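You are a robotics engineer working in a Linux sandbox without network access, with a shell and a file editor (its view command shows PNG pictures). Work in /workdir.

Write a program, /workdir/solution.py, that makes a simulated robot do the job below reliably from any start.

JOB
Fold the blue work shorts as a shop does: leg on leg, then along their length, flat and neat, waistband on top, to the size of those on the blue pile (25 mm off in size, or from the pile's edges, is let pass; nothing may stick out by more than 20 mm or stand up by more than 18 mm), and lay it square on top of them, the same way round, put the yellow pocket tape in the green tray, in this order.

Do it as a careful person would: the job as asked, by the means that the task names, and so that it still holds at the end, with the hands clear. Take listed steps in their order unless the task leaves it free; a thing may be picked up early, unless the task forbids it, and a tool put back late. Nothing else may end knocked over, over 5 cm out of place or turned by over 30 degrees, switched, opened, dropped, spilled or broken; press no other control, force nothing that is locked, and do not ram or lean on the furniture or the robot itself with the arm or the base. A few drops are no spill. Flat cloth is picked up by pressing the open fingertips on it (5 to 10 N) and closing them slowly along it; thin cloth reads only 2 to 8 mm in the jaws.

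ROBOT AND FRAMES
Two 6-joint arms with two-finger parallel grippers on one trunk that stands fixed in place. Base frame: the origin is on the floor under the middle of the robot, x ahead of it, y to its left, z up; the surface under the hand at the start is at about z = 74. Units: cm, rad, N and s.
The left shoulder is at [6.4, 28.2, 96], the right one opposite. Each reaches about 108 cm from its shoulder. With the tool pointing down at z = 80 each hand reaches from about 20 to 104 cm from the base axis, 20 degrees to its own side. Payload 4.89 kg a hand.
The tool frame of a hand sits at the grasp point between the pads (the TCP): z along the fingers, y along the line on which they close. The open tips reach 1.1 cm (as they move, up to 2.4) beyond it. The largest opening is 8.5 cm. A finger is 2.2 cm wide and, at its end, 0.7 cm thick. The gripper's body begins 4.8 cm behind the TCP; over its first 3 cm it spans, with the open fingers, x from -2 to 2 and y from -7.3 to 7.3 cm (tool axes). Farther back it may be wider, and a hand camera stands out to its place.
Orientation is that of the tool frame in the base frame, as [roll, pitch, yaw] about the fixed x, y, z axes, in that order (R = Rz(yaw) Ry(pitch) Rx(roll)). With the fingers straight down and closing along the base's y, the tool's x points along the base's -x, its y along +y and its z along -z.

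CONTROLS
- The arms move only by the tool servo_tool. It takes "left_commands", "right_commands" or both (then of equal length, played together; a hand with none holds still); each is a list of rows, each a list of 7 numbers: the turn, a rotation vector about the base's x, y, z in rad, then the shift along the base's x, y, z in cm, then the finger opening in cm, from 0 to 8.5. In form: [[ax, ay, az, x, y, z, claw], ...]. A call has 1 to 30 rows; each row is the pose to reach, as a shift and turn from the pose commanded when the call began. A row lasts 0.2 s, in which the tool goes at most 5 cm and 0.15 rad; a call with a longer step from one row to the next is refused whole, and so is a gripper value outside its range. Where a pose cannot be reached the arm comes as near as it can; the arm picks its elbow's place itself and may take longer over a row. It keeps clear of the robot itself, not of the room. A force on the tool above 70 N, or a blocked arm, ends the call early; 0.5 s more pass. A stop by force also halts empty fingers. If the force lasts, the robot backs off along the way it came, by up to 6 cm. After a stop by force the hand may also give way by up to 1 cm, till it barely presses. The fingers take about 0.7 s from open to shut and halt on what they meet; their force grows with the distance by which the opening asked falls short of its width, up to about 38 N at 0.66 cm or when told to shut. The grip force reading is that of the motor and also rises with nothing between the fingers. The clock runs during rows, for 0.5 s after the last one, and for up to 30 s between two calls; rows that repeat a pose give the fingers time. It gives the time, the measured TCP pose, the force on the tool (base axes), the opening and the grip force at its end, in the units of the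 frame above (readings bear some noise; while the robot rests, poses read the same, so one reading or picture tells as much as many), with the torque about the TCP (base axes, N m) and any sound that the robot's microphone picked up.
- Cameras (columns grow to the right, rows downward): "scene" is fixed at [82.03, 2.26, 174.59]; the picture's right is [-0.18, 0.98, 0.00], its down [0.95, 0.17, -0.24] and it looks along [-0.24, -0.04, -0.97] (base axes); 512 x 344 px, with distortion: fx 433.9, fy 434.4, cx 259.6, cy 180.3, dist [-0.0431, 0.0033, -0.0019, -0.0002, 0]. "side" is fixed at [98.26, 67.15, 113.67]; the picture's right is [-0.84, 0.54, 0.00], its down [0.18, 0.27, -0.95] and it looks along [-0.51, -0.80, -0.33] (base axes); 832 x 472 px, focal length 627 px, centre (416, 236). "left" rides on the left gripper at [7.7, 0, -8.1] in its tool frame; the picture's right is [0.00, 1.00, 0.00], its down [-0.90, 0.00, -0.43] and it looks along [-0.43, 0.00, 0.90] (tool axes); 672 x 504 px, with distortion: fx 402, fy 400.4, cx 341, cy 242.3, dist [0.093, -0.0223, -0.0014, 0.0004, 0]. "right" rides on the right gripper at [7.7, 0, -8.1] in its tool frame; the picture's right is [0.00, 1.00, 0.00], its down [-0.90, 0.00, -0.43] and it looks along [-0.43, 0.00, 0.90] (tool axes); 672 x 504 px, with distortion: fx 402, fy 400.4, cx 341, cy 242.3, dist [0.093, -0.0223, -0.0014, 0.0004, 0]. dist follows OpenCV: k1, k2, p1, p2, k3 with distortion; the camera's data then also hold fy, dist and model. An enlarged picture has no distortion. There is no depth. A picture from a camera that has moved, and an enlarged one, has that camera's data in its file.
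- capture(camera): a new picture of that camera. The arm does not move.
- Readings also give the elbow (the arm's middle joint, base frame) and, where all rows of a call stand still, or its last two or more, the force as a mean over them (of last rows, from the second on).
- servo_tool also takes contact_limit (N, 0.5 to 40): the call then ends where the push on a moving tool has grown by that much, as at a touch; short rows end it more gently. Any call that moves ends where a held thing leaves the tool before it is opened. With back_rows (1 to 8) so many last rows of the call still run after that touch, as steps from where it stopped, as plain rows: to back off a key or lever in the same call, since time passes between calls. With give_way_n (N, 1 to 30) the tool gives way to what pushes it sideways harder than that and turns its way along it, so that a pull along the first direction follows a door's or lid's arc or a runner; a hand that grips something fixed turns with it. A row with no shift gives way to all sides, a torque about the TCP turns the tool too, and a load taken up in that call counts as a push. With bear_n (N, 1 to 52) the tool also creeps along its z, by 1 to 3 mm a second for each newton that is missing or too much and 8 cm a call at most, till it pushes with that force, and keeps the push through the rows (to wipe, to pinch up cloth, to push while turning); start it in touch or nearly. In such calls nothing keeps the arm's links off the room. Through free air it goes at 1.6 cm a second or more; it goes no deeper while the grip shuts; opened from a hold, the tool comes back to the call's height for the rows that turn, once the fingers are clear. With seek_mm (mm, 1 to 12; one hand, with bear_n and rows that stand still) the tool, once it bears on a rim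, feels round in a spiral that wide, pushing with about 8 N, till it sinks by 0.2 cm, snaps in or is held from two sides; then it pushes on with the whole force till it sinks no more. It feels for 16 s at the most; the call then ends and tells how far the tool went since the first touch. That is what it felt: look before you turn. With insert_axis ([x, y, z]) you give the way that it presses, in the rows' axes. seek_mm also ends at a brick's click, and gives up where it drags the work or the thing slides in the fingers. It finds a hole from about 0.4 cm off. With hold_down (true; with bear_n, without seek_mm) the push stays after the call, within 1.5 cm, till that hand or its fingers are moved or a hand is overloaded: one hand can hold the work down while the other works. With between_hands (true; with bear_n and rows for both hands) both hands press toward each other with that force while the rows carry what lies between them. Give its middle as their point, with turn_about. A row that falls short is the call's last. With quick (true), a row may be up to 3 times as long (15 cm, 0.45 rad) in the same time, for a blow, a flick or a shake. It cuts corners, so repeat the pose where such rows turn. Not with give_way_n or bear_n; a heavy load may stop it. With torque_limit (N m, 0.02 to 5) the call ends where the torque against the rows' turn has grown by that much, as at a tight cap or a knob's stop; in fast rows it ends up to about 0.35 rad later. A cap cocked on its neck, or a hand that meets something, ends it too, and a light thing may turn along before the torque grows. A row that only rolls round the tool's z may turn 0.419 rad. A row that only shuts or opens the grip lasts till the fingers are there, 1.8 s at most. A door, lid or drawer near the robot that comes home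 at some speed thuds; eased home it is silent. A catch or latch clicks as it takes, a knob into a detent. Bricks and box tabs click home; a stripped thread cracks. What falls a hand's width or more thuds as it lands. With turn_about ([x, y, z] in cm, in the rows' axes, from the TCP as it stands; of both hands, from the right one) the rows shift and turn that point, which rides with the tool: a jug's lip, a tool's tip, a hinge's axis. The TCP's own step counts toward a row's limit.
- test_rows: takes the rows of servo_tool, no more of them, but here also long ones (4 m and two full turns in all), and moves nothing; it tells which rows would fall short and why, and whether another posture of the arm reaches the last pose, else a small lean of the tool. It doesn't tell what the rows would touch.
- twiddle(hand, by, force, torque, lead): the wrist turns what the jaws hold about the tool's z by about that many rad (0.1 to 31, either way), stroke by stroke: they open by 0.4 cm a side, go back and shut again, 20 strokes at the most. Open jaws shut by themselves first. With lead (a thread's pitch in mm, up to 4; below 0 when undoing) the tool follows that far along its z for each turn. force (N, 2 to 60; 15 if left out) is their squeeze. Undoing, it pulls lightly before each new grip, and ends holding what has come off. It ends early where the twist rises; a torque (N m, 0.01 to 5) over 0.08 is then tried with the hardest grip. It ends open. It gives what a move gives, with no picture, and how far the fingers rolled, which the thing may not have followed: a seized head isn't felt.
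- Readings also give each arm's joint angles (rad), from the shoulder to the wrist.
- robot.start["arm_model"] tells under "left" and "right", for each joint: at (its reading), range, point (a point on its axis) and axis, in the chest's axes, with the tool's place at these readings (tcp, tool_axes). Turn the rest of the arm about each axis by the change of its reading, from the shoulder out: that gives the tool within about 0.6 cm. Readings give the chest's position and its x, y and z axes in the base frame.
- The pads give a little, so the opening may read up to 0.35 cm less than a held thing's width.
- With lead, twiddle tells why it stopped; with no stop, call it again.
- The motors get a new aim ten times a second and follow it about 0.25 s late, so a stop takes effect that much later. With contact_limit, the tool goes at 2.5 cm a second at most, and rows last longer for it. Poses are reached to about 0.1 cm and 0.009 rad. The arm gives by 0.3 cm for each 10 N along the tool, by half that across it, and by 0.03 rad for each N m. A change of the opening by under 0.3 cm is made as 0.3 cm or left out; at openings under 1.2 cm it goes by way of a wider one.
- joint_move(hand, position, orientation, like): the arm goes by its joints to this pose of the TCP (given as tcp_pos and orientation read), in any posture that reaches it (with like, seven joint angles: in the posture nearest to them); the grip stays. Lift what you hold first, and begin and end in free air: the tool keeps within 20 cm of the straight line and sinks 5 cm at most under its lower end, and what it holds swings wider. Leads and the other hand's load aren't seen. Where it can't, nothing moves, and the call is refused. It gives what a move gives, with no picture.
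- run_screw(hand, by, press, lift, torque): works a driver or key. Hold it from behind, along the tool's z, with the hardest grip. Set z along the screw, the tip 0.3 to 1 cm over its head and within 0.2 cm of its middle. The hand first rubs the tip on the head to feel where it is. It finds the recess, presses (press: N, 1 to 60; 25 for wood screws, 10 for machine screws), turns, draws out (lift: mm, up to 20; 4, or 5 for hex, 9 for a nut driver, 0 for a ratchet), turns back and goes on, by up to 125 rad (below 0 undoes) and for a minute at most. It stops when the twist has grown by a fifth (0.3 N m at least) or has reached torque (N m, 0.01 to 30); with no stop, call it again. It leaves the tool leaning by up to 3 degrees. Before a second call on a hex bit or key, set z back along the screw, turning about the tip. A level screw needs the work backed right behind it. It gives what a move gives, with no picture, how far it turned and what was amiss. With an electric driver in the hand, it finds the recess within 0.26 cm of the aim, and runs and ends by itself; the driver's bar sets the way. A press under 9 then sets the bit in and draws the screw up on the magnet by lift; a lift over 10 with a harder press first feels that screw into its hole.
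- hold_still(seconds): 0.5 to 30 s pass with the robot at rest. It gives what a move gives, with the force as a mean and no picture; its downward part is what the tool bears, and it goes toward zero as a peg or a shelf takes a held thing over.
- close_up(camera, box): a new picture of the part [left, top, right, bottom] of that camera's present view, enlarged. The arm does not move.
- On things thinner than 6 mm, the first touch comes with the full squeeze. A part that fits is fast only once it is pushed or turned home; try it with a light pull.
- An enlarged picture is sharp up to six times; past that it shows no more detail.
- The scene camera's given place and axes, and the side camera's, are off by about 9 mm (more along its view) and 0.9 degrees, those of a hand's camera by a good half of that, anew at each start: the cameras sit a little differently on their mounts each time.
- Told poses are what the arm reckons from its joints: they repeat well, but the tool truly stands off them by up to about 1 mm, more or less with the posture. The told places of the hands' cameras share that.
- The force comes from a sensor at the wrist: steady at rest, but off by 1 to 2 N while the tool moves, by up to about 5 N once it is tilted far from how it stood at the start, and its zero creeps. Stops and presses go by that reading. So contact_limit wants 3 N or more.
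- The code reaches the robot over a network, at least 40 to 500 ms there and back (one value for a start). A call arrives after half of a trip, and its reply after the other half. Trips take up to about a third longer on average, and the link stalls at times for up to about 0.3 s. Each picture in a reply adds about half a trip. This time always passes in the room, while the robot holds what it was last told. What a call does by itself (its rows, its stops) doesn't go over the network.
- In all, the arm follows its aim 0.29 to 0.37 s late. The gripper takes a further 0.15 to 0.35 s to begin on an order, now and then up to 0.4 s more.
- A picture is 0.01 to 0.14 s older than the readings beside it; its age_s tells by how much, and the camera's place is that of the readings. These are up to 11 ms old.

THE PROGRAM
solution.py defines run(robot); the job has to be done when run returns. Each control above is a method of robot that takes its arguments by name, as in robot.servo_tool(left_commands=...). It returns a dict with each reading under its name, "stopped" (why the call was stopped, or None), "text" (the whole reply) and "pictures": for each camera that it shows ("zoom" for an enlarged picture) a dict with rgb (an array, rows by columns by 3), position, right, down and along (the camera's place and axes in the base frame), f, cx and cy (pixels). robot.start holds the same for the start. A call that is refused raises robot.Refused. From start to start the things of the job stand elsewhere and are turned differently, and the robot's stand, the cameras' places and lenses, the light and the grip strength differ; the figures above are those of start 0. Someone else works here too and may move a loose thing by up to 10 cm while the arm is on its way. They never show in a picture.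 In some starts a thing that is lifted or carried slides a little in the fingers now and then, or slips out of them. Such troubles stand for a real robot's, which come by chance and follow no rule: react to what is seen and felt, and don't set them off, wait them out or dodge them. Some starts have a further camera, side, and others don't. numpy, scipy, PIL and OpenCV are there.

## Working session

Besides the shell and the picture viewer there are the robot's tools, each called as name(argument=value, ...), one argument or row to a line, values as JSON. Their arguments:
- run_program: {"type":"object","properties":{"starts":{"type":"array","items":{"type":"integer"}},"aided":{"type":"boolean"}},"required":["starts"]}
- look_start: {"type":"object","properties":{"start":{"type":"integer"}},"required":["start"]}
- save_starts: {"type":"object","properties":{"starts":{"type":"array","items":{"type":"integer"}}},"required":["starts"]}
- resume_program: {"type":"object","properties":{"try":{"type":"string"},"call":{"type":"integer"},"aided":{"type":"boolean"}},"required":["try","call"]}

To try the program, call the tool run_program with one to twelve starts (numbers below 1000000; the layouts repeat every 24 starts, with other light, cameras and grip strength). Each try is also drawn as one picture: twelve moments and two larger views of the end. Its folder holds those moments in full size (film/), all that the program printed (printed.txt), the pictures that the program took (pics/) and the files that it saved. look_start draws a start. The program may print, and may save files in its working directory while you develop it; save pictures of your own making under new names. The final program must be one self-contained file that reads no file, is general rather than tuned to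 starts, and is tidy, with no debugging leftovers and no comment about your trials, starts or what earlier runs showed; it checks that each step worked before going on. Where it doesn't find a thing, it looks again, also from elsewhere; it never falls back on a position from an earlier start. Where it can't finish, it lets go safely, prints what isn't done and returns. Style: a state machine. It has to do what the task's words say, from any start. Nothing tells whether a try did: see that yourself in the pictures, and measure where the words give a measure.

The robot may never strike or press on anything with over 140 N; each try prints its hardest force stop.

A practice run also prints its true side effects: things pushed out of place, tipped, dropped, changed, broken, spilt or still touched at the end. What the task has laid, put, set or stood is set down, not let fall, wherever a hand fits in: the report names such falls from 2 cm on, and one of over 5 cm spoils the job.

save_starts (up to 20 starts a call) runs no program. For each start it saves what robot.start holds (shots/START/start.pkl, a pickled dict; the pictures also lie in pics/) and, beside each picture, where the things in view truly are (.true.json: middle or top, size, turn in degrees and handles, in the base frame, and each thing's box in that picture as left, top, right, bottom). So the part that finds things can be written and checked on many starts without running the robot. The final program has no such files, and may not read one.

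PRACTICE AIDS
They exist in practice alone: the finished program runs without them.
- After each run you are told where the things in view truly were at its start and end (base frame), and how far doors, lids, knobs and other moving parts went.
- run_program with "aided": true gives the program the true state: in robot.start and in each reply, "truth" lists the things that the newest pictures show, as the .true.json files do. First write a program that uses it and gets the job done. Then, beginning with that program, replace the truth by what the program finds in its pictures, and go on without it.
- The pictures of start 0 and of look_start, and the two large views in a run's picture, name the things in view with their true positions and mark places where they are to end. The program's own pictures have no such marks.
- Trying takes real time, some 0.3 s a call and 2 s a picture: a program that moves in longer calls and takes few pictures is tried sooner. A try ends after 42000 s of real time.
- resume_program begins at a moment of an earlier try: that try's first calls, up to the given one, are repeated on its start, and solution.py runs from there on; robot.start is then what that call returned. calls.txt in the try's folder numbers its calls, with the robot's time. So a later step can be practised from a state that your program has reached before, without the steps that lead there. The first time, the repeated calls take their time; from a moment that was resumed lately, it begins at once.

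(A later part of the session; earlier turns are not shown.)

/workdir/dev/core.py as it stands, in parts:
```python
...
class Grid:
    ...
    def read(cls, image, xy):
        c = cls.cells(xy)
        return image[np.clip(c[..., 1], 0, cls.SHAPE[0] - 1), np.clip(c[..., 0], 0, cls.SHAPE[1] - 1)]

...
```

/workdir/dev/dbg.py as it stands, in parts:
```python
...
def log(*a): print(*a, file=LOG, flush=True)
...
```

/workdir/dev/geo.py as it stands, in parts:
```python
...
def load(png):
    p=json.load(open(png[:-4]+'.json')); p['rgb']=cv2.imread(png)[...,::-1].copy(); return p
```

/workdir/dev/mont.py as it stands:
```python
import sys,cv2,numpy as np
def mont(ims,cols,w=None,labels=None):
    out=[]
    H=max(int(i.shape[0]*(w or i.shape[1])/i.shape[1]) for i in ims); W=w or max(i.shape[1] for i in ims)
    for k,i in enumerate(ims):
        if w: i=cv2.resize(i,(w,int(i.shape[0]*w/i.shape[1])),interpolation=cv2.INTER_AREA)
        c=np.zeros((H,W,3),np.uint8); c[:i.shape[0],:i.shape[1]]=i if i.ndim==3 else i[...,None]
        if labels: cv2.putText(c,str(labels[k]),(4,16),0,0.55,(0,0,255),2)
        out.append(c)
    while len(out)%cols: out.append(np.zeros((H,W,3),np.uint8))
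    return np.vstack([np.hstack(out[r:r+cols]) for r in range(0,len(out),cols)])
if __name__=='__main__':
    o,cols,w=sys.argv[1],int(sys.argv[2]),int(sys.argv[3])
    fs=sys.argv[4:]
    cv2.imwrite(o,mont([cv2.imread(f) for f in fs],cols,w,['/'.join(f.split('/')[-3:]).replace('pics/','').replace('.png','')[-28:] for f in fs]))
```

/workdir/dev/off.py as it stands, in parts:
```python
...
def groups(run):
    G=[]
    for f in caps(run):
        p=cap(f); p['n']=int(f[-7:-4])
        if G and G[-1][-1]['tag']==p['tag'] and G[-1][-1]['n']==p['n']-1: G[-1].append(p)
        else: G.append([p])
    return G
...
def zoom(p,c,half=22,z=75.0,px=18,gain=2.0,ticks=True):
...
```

View /workdir/dev/m1.png

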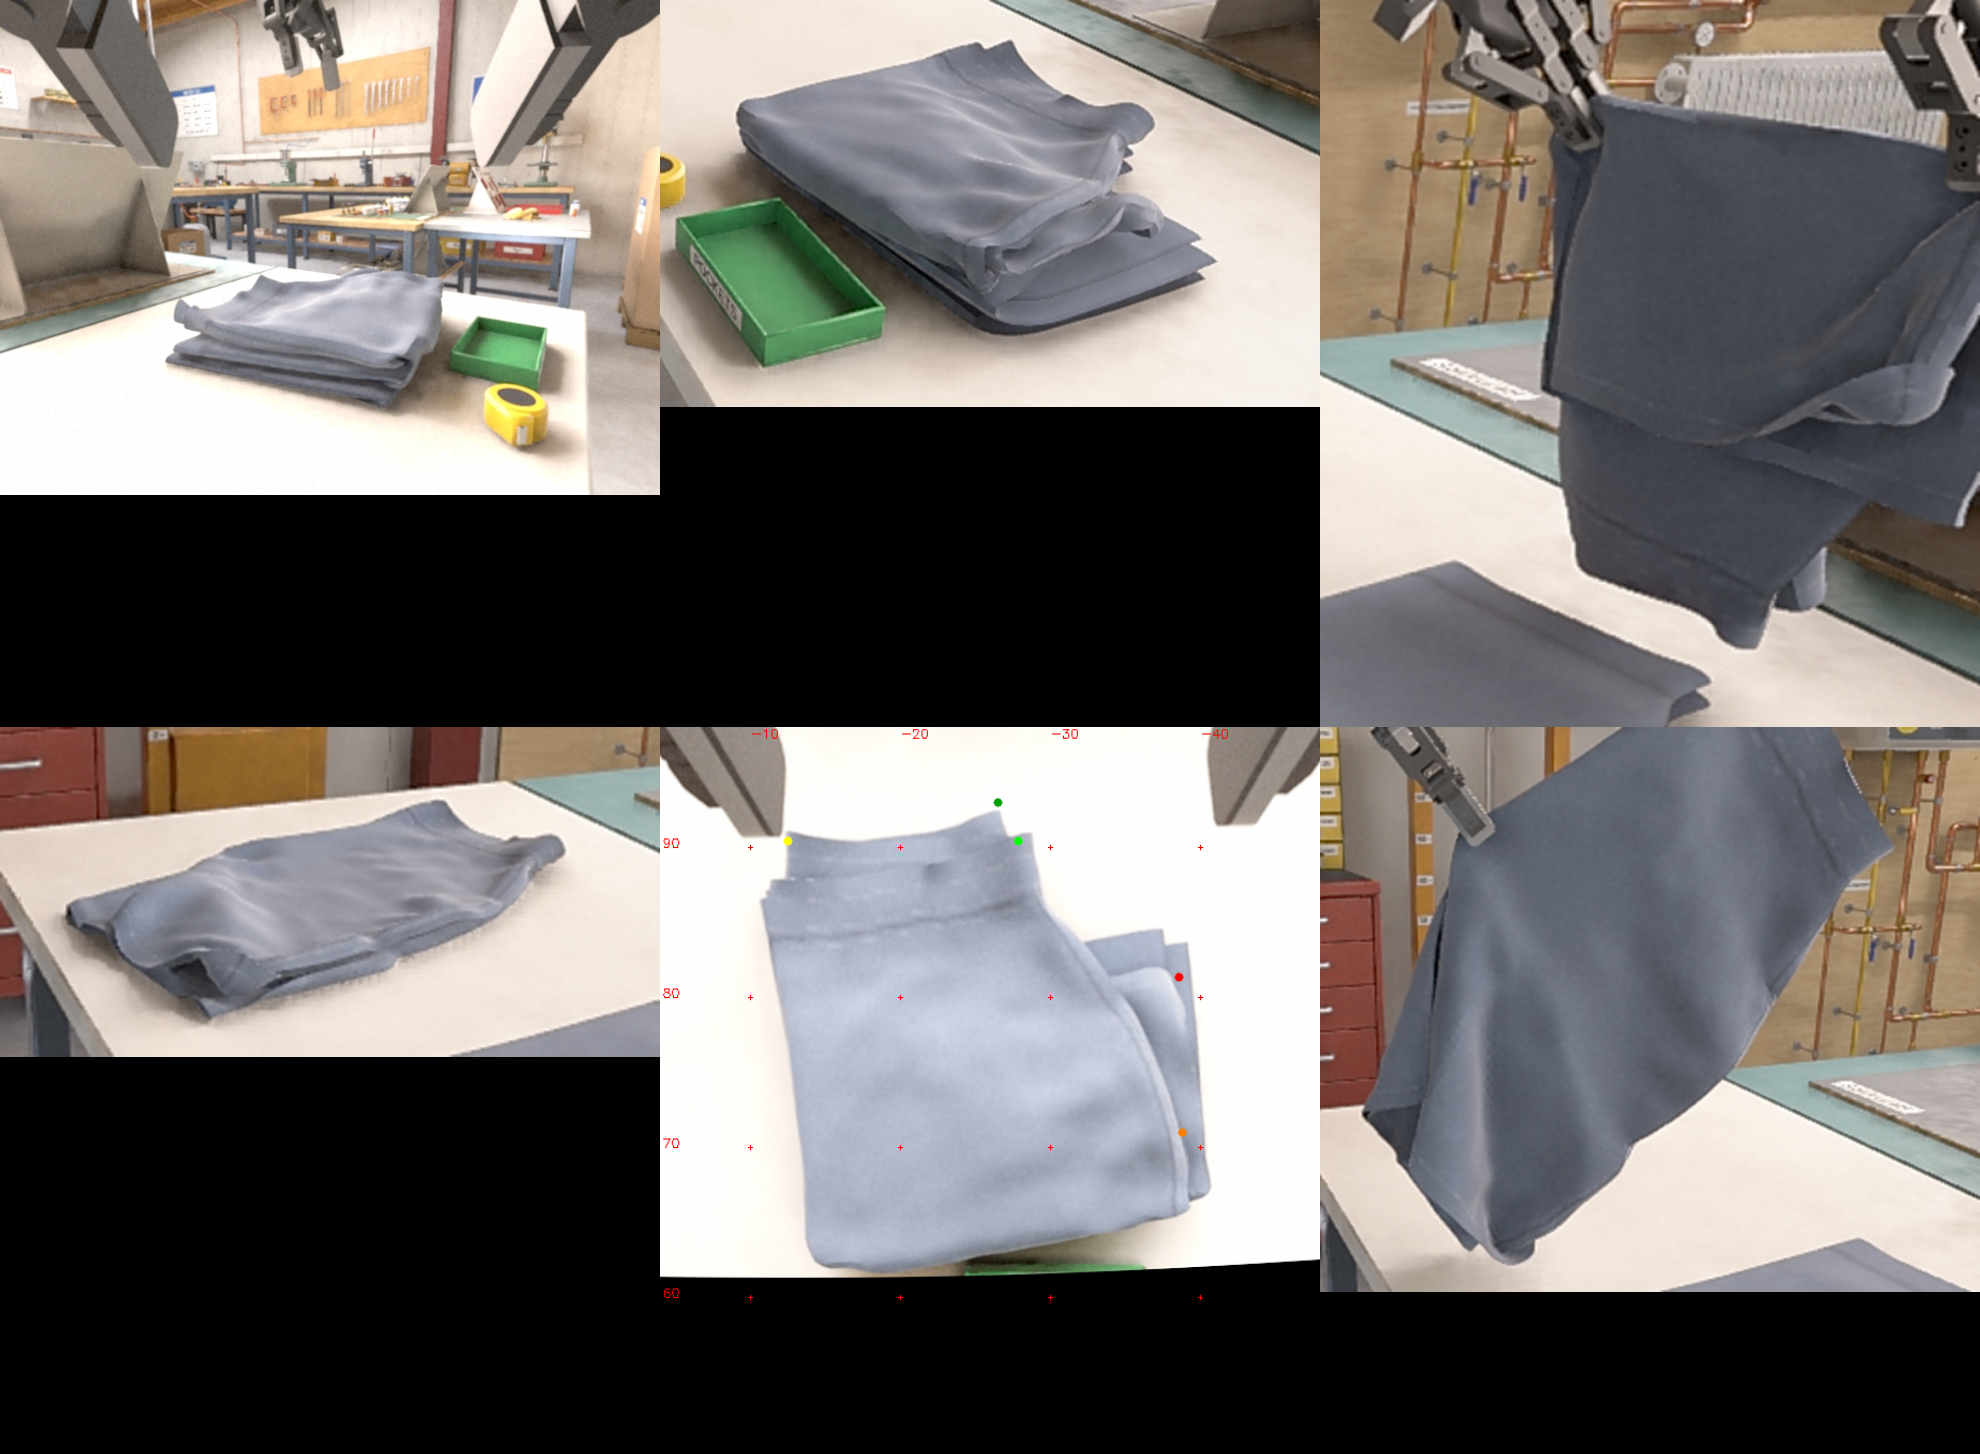

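View /workdir/dev/m2.png

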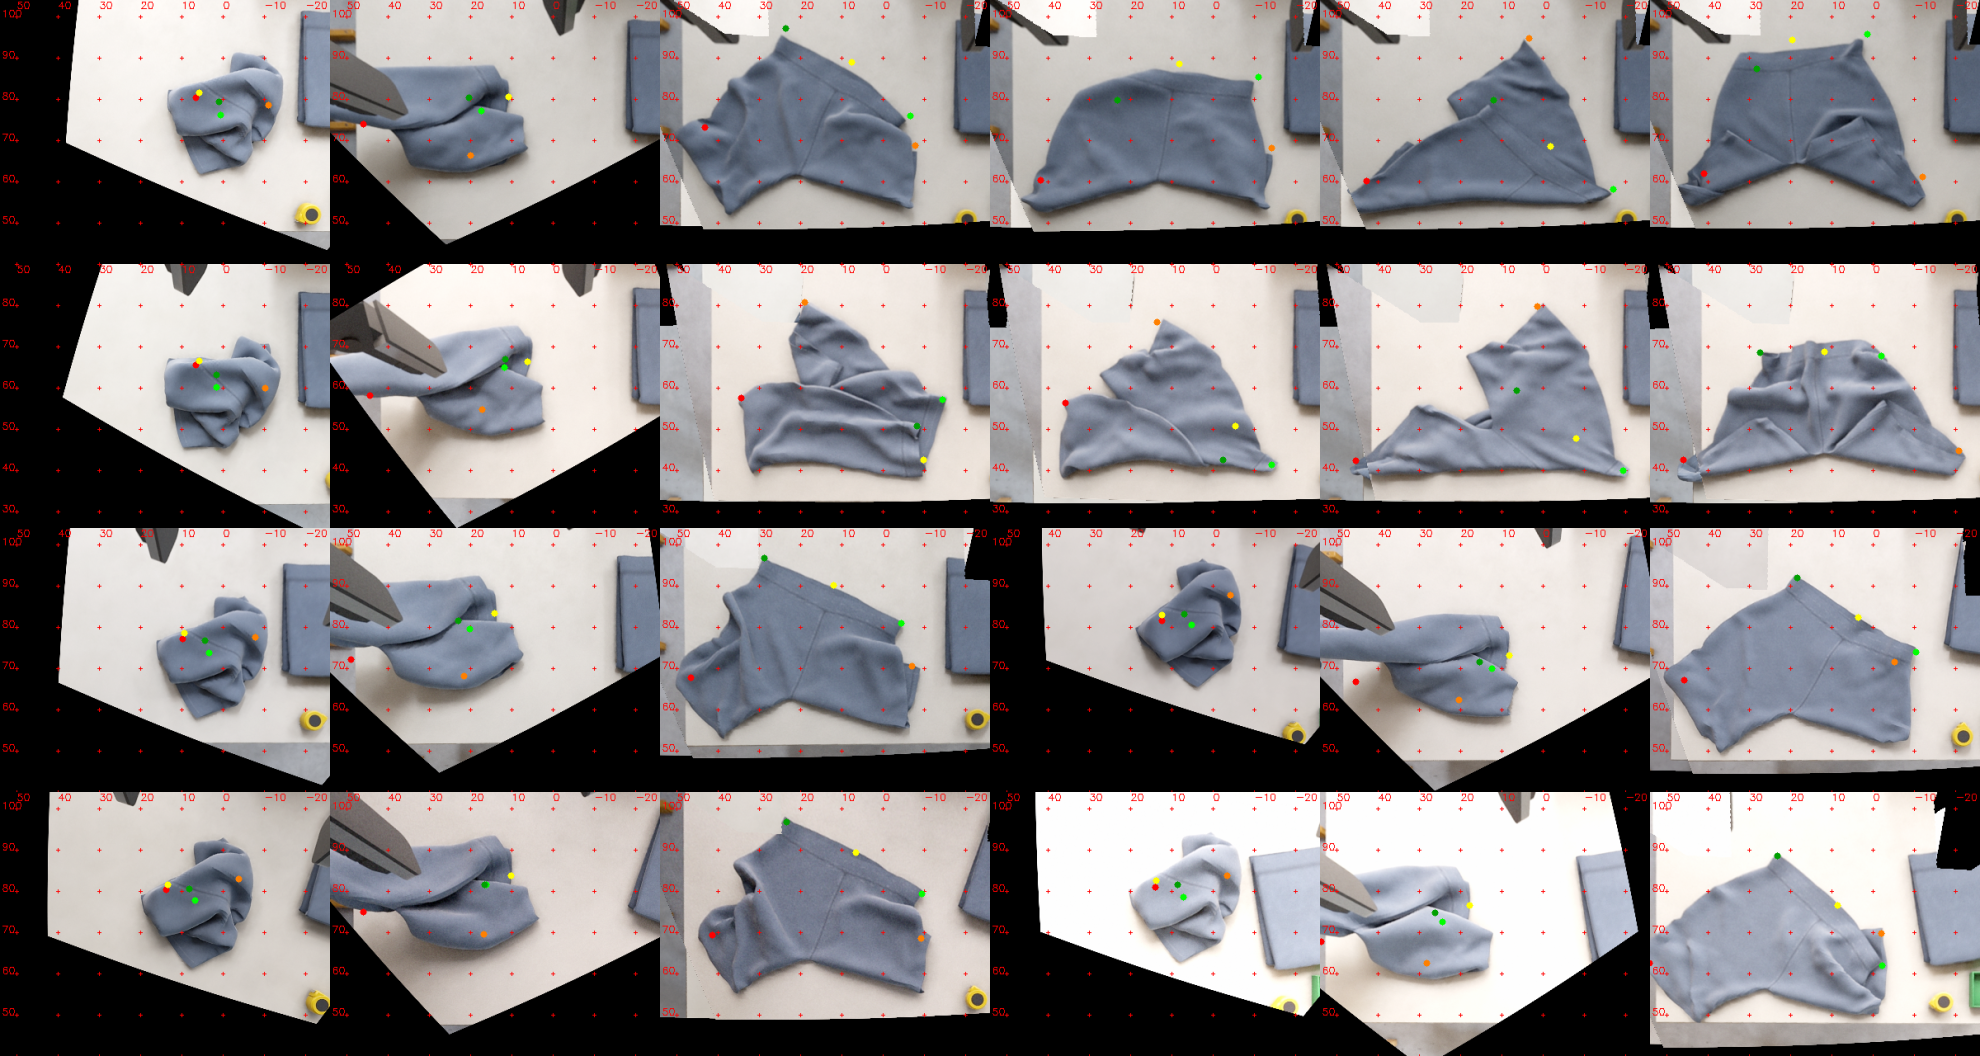

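```bash
cd /workdir; python3 - <<'EOF'
import json,glob
for n in (3,17,12):
    for cam in ('scene',):
        for t in json.load(open(f'shots/{n}/pics/000_{cam}.true.json'))['things']:
            if 'shorts' in t['name']: print(n,t)
print(json.load(open(f'shots/3/pics/000_scene.true.json')).keys())
EOF
grep "^\[{" runs/009_start17/log.txt; for n in 15 12; do awk '/^== lay3/{p=1} p' runs/009_start$n/log.txt | grep own | head -2; done; ls start0/pics; cd dev;  cat > r3.py <<'EOF'
from off import *
ims=[]
for n,c in ((17,(76,-26)),(15,(82,-31)),(3,(86,-34))):
    G=groups(f'009_start{n}'); p=[p for p in G[1] if p['camera']=='right'][0]
    im=zoom(p,c,20,z=77.0,px=16); ims.append(im)
cv2.imwrite('m1.png',mont(ims,3,640))
EOF
python3 r3.py
```

```text
3 {'name': 'blue work shorts', 'centre': [76.5, -0.6, 76.6], 'corners': [[61.3, 5.2, 75.1], [74.3, -12.1, 77.2], [90.2, -9.8, 74.5], [81.5, 13.0, 75.0]], 'top_z': 82.0, 'own_corners': [[80.3, 6.5, 74.1], [78.5, -11.1, 74.1], [76.2, 0.5, 76.1], [79.3, 1.0, 76.8]], 'lies_open': 0.21, 'neck': [81.5, 5.8, 76.4], 'box': [211, 65, 316, 170]}
3 {'name': 'folded blue work shorts', 'centre': [85.7, -34.5, 76.4], 'size': [31.7, 27.8, 1.6], 'yaw': -90.0, 'tilt': 0, 'foot_top_z': [75.6, 77.2], 'box': [335, 34, 431, 135]}
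3 {'name': 'folded blue work shorts', 'centre': [84.9, -34.6, 74.8], 'size': [31.7, 27.8, 1.6], 'yaw': -93.0, 'tilt': 0, 'foot_top_z': [73.7, 75.8], 'box': [331, 33, 433, 137]}
17 {'name': 'blue work shorts', 'centre': [79.1, 6.2, 76.6], 'corners': [[62.9, 8.0, 75.1], [80.0, -5.5, 77.2], [94.7, 0.8, 74.5], [80.5, 20.7, 75.0]], 'top_z': 82.0, 'own_corners': [[81.0, 14.0, 74.1], [83.8, -3.4, 74.1], [78.5, 7.2, 76.1], [81.4, 8.5, 76.8]], 'lies_open': 0.21, 'neck': [82.4, 13.7, 76.4], 'box': [160, 255, 274, 364]}
17 {'name': 'folded blue work shorts', 'centre': [76.9, -26.6, 76.4], 'size': [31.7, 27.8, 1.6], 'yaw': -79.0, 'tilt': 0, 'foot_top_z': [75.6, 77.2], 'box': [54, 180, 187, 312]}
17 {'name': 'folded blue work shorts', 'centre': [76.3, -26.2, 74.8], 'size': [31.7, 27.8, 1.6], 'yaw': -82.0, 'tilt': 0, 'foot_top_z': [73.7, 75.8], 'box': [70, 215, 191, 317]}
12 {'name': 'blue work shorts', 'centre': [78.3, 5.8, 76.6], 'corners': [[62.1, 7.8, 75.1], [79.0, -5.8, 77.2], [93.8, 0.3, 74.5], [79.8, 20.3, 75.0]], 'top_z': 82.0, 'own_corners': [[80.3, 13.7, 74.1], [82.9, -3.8, 74.1], [77.7, 6.8, 76.1], [80.6, 8.1, 76.8]], 'lies_open': 0.21, 'neck': [81.6, 13.3, 76.4], 'box': [131, 47, 226, 161]}
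12 {'name': 'folded blue work shorts', 'centre': [82.1, -37.1, 76.4], 'size': [31.7, 27.8, 1.6], 'yaw': -108.0, 'tilt': 0, 'foot_top_z': [75.6, 77.2], 'box': [250, -4, 371, 73]}
12 {'name': 'folded blue work shorts', 'centre': [82.4, -35.8, 74.8], 'size': [31.7, 27.8, 1.6], 'yaw': -110.0, 'tilt': 0, 'foot_top_z': [73.7, 75.8], 'box': [248, -4, 363, 72]}
dict_keys(['time_s', 'things'])
[{'name': 'blue work shorts', 'centre': [74.6, -24.8, 78.6], 'corners': [[60.6, -14.9, 78.5], [66.2, -41.0, 79.9], [93.3, -26.5, 77.8], [90.8, -11.7, 78.0]], 'top_z': 81.4, 'own_corners': [[81.3, -38.6, 78.2], [71.0, -38.8, 78.3], [90.4, -27.9, 80.6], [93.0, -26.5, 77.0]], 'lies_open': 0.31, 'neck': [90.4, -12.5, 80.8]}, {'name': 'yellow pocket tape', 'centre': [52.3, -17.0, 75.4], 'size': [5.0, 4.8, 2.8], 'yaw': 139.0, 'tilt': 0, 'foot_top_z': [74.0, 76.8]}, {'name': 'green tray', 'top': [55.5, -31.0, 74.4], 'size': [13.0, 7.6], 'yaw': -90.0}, {'name': 'folded blue work shorts', 'centre': [76.9, -26.6, 76.4], 'size': [31.7, 27.8, 1.6], 'yaw': -79.0, 'tilt': 0, 'foot_top_z': [75.6, 77.2]}, {'name': 'folded blue work shorts', 'centre': [76.3, -26.2, 74.8], 'size': [31.7, 27.8, 1.6], 'yaw': -82.0, 'tilt': 0, 'foot_top_z': [73.7, 75.8]}, {'name': 'green tray', 'centre': [55.5, -31.0, 75.2], 'size': [14.0, 8.5, 2.4], 'yaw': -90.0, 'tilt': 0, 'foot_top_z': [74.0, 76.4]}]
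       own [[49.3, 34.8, 71.7], [57.6, -16.4, 75.6], [101.1, -1.9, 74.4], [95.8, 34.6, 75.1]] neck [98.3, 16.9, 74.2] top 76.7 open 0.9
       own [[49.3, 34.8, 71.7], [57.6, -16.4, 75.6], [101.1, -1.9, 74.4], [95.8, 34.6, 75.1]] neck [98.3, 16.9, 74.2] top 76.7 open 0.9
       own [[51.0, 37.8, 75.4], [52.1, -11.7, 74.8], [97.0, -8.5, 74.2], [97.6, 28.4, 75.1]] neck [97.1, 10.3, 74.2] top 77.1 open 0.9
       own [[51.0, 37.8, 75.4], [52.1, -11.7, 74.8], [97.0, -8.5, 74.2], [97.6, 28.4, 75.1]] neck [97.1, 10.3, 74.2] top 77.1 open 0.9
000_left.json
000_left.png
000_right.json
000_right.png
000_scene.json
000_scene.png
000_side.json
000_side.png
```

View /workdir/dev/m1.png

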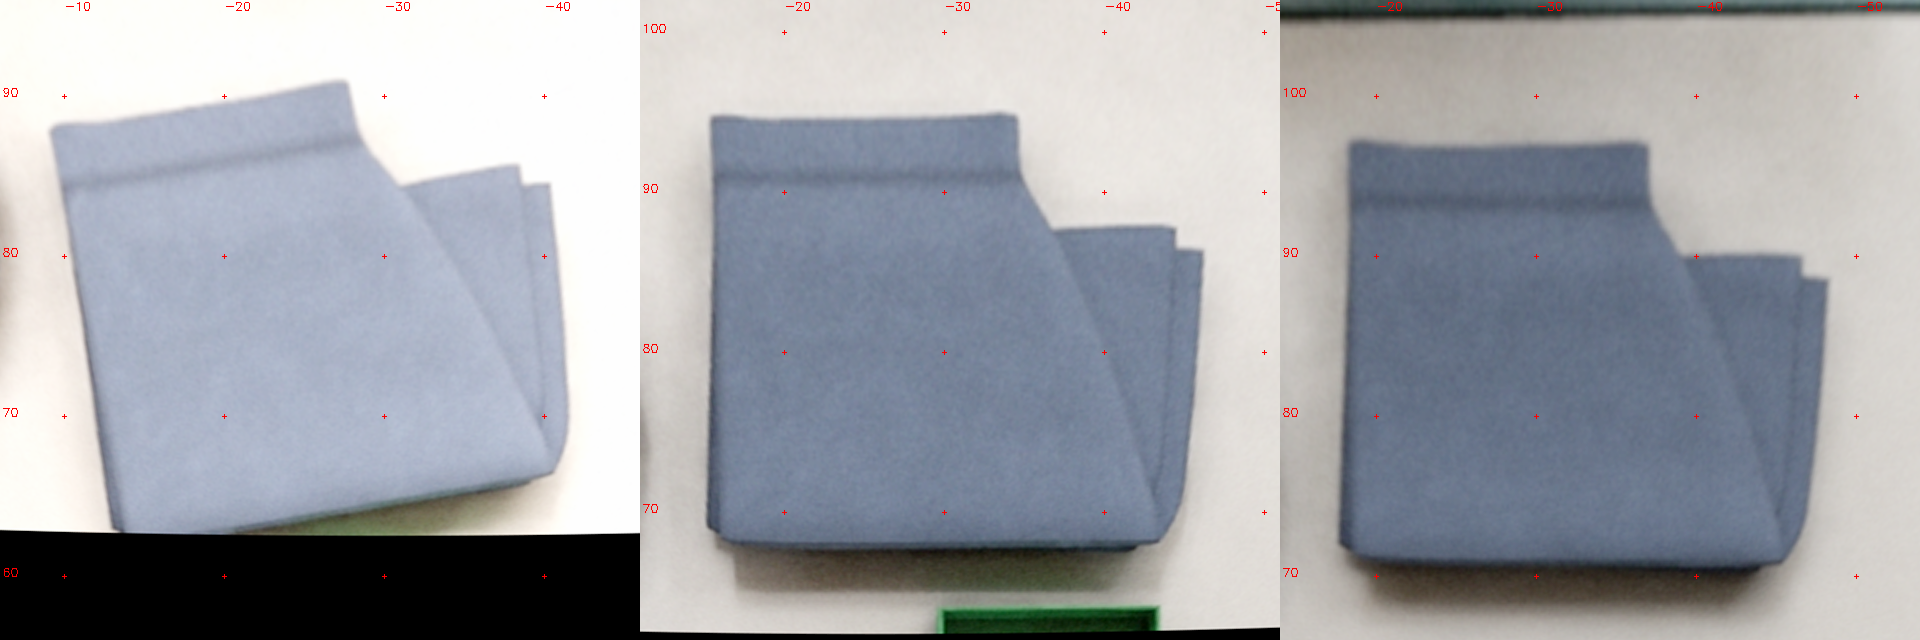

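```bash
cd /workdir/dev; cat > r3.py <<'EOF'
from off import *
ims=[]
for r,n in (('009',3),('009',15),('009',12),('009',13),('009',17),('009',21),('007',3),('007',13)):
    G=groups(f'{r}_start{n}'); p=[q for q in G if q[0]['tag']=='tail'][0][0]
    t=[t for t in p['truth'] if 'own_corners' in t][0]; c=np.array(t['own_corners'][2][:2])+(-3,2)
    im=zoom(p,c,(17,20),z=75.5,px=13,gain=2.5)
    L=open(f'/workdir/runs/{r}_start{n}/log.txt').read().split('== pinch2')[1]; m=re.search(r'R \[ *([-\d.]+) +([-\d.]+)',L); x,y=float(m[1]),float(m[2])
    cv2.drawMarker(im,(int((c[1]+20-y)*13),int((c[0]+17-x)*13)),(255,0,255),cv2.MARKER_TILTED_CROSS,14,2); cv2.putText(im,f'{r} {n}',(300,430),0,1,(0,0,0),2)
    ims.append(im)
cv2.imwrite('m1.png',mont(ims,4,500))
EOF
python3 r3.py
```

```text
(no output)
```

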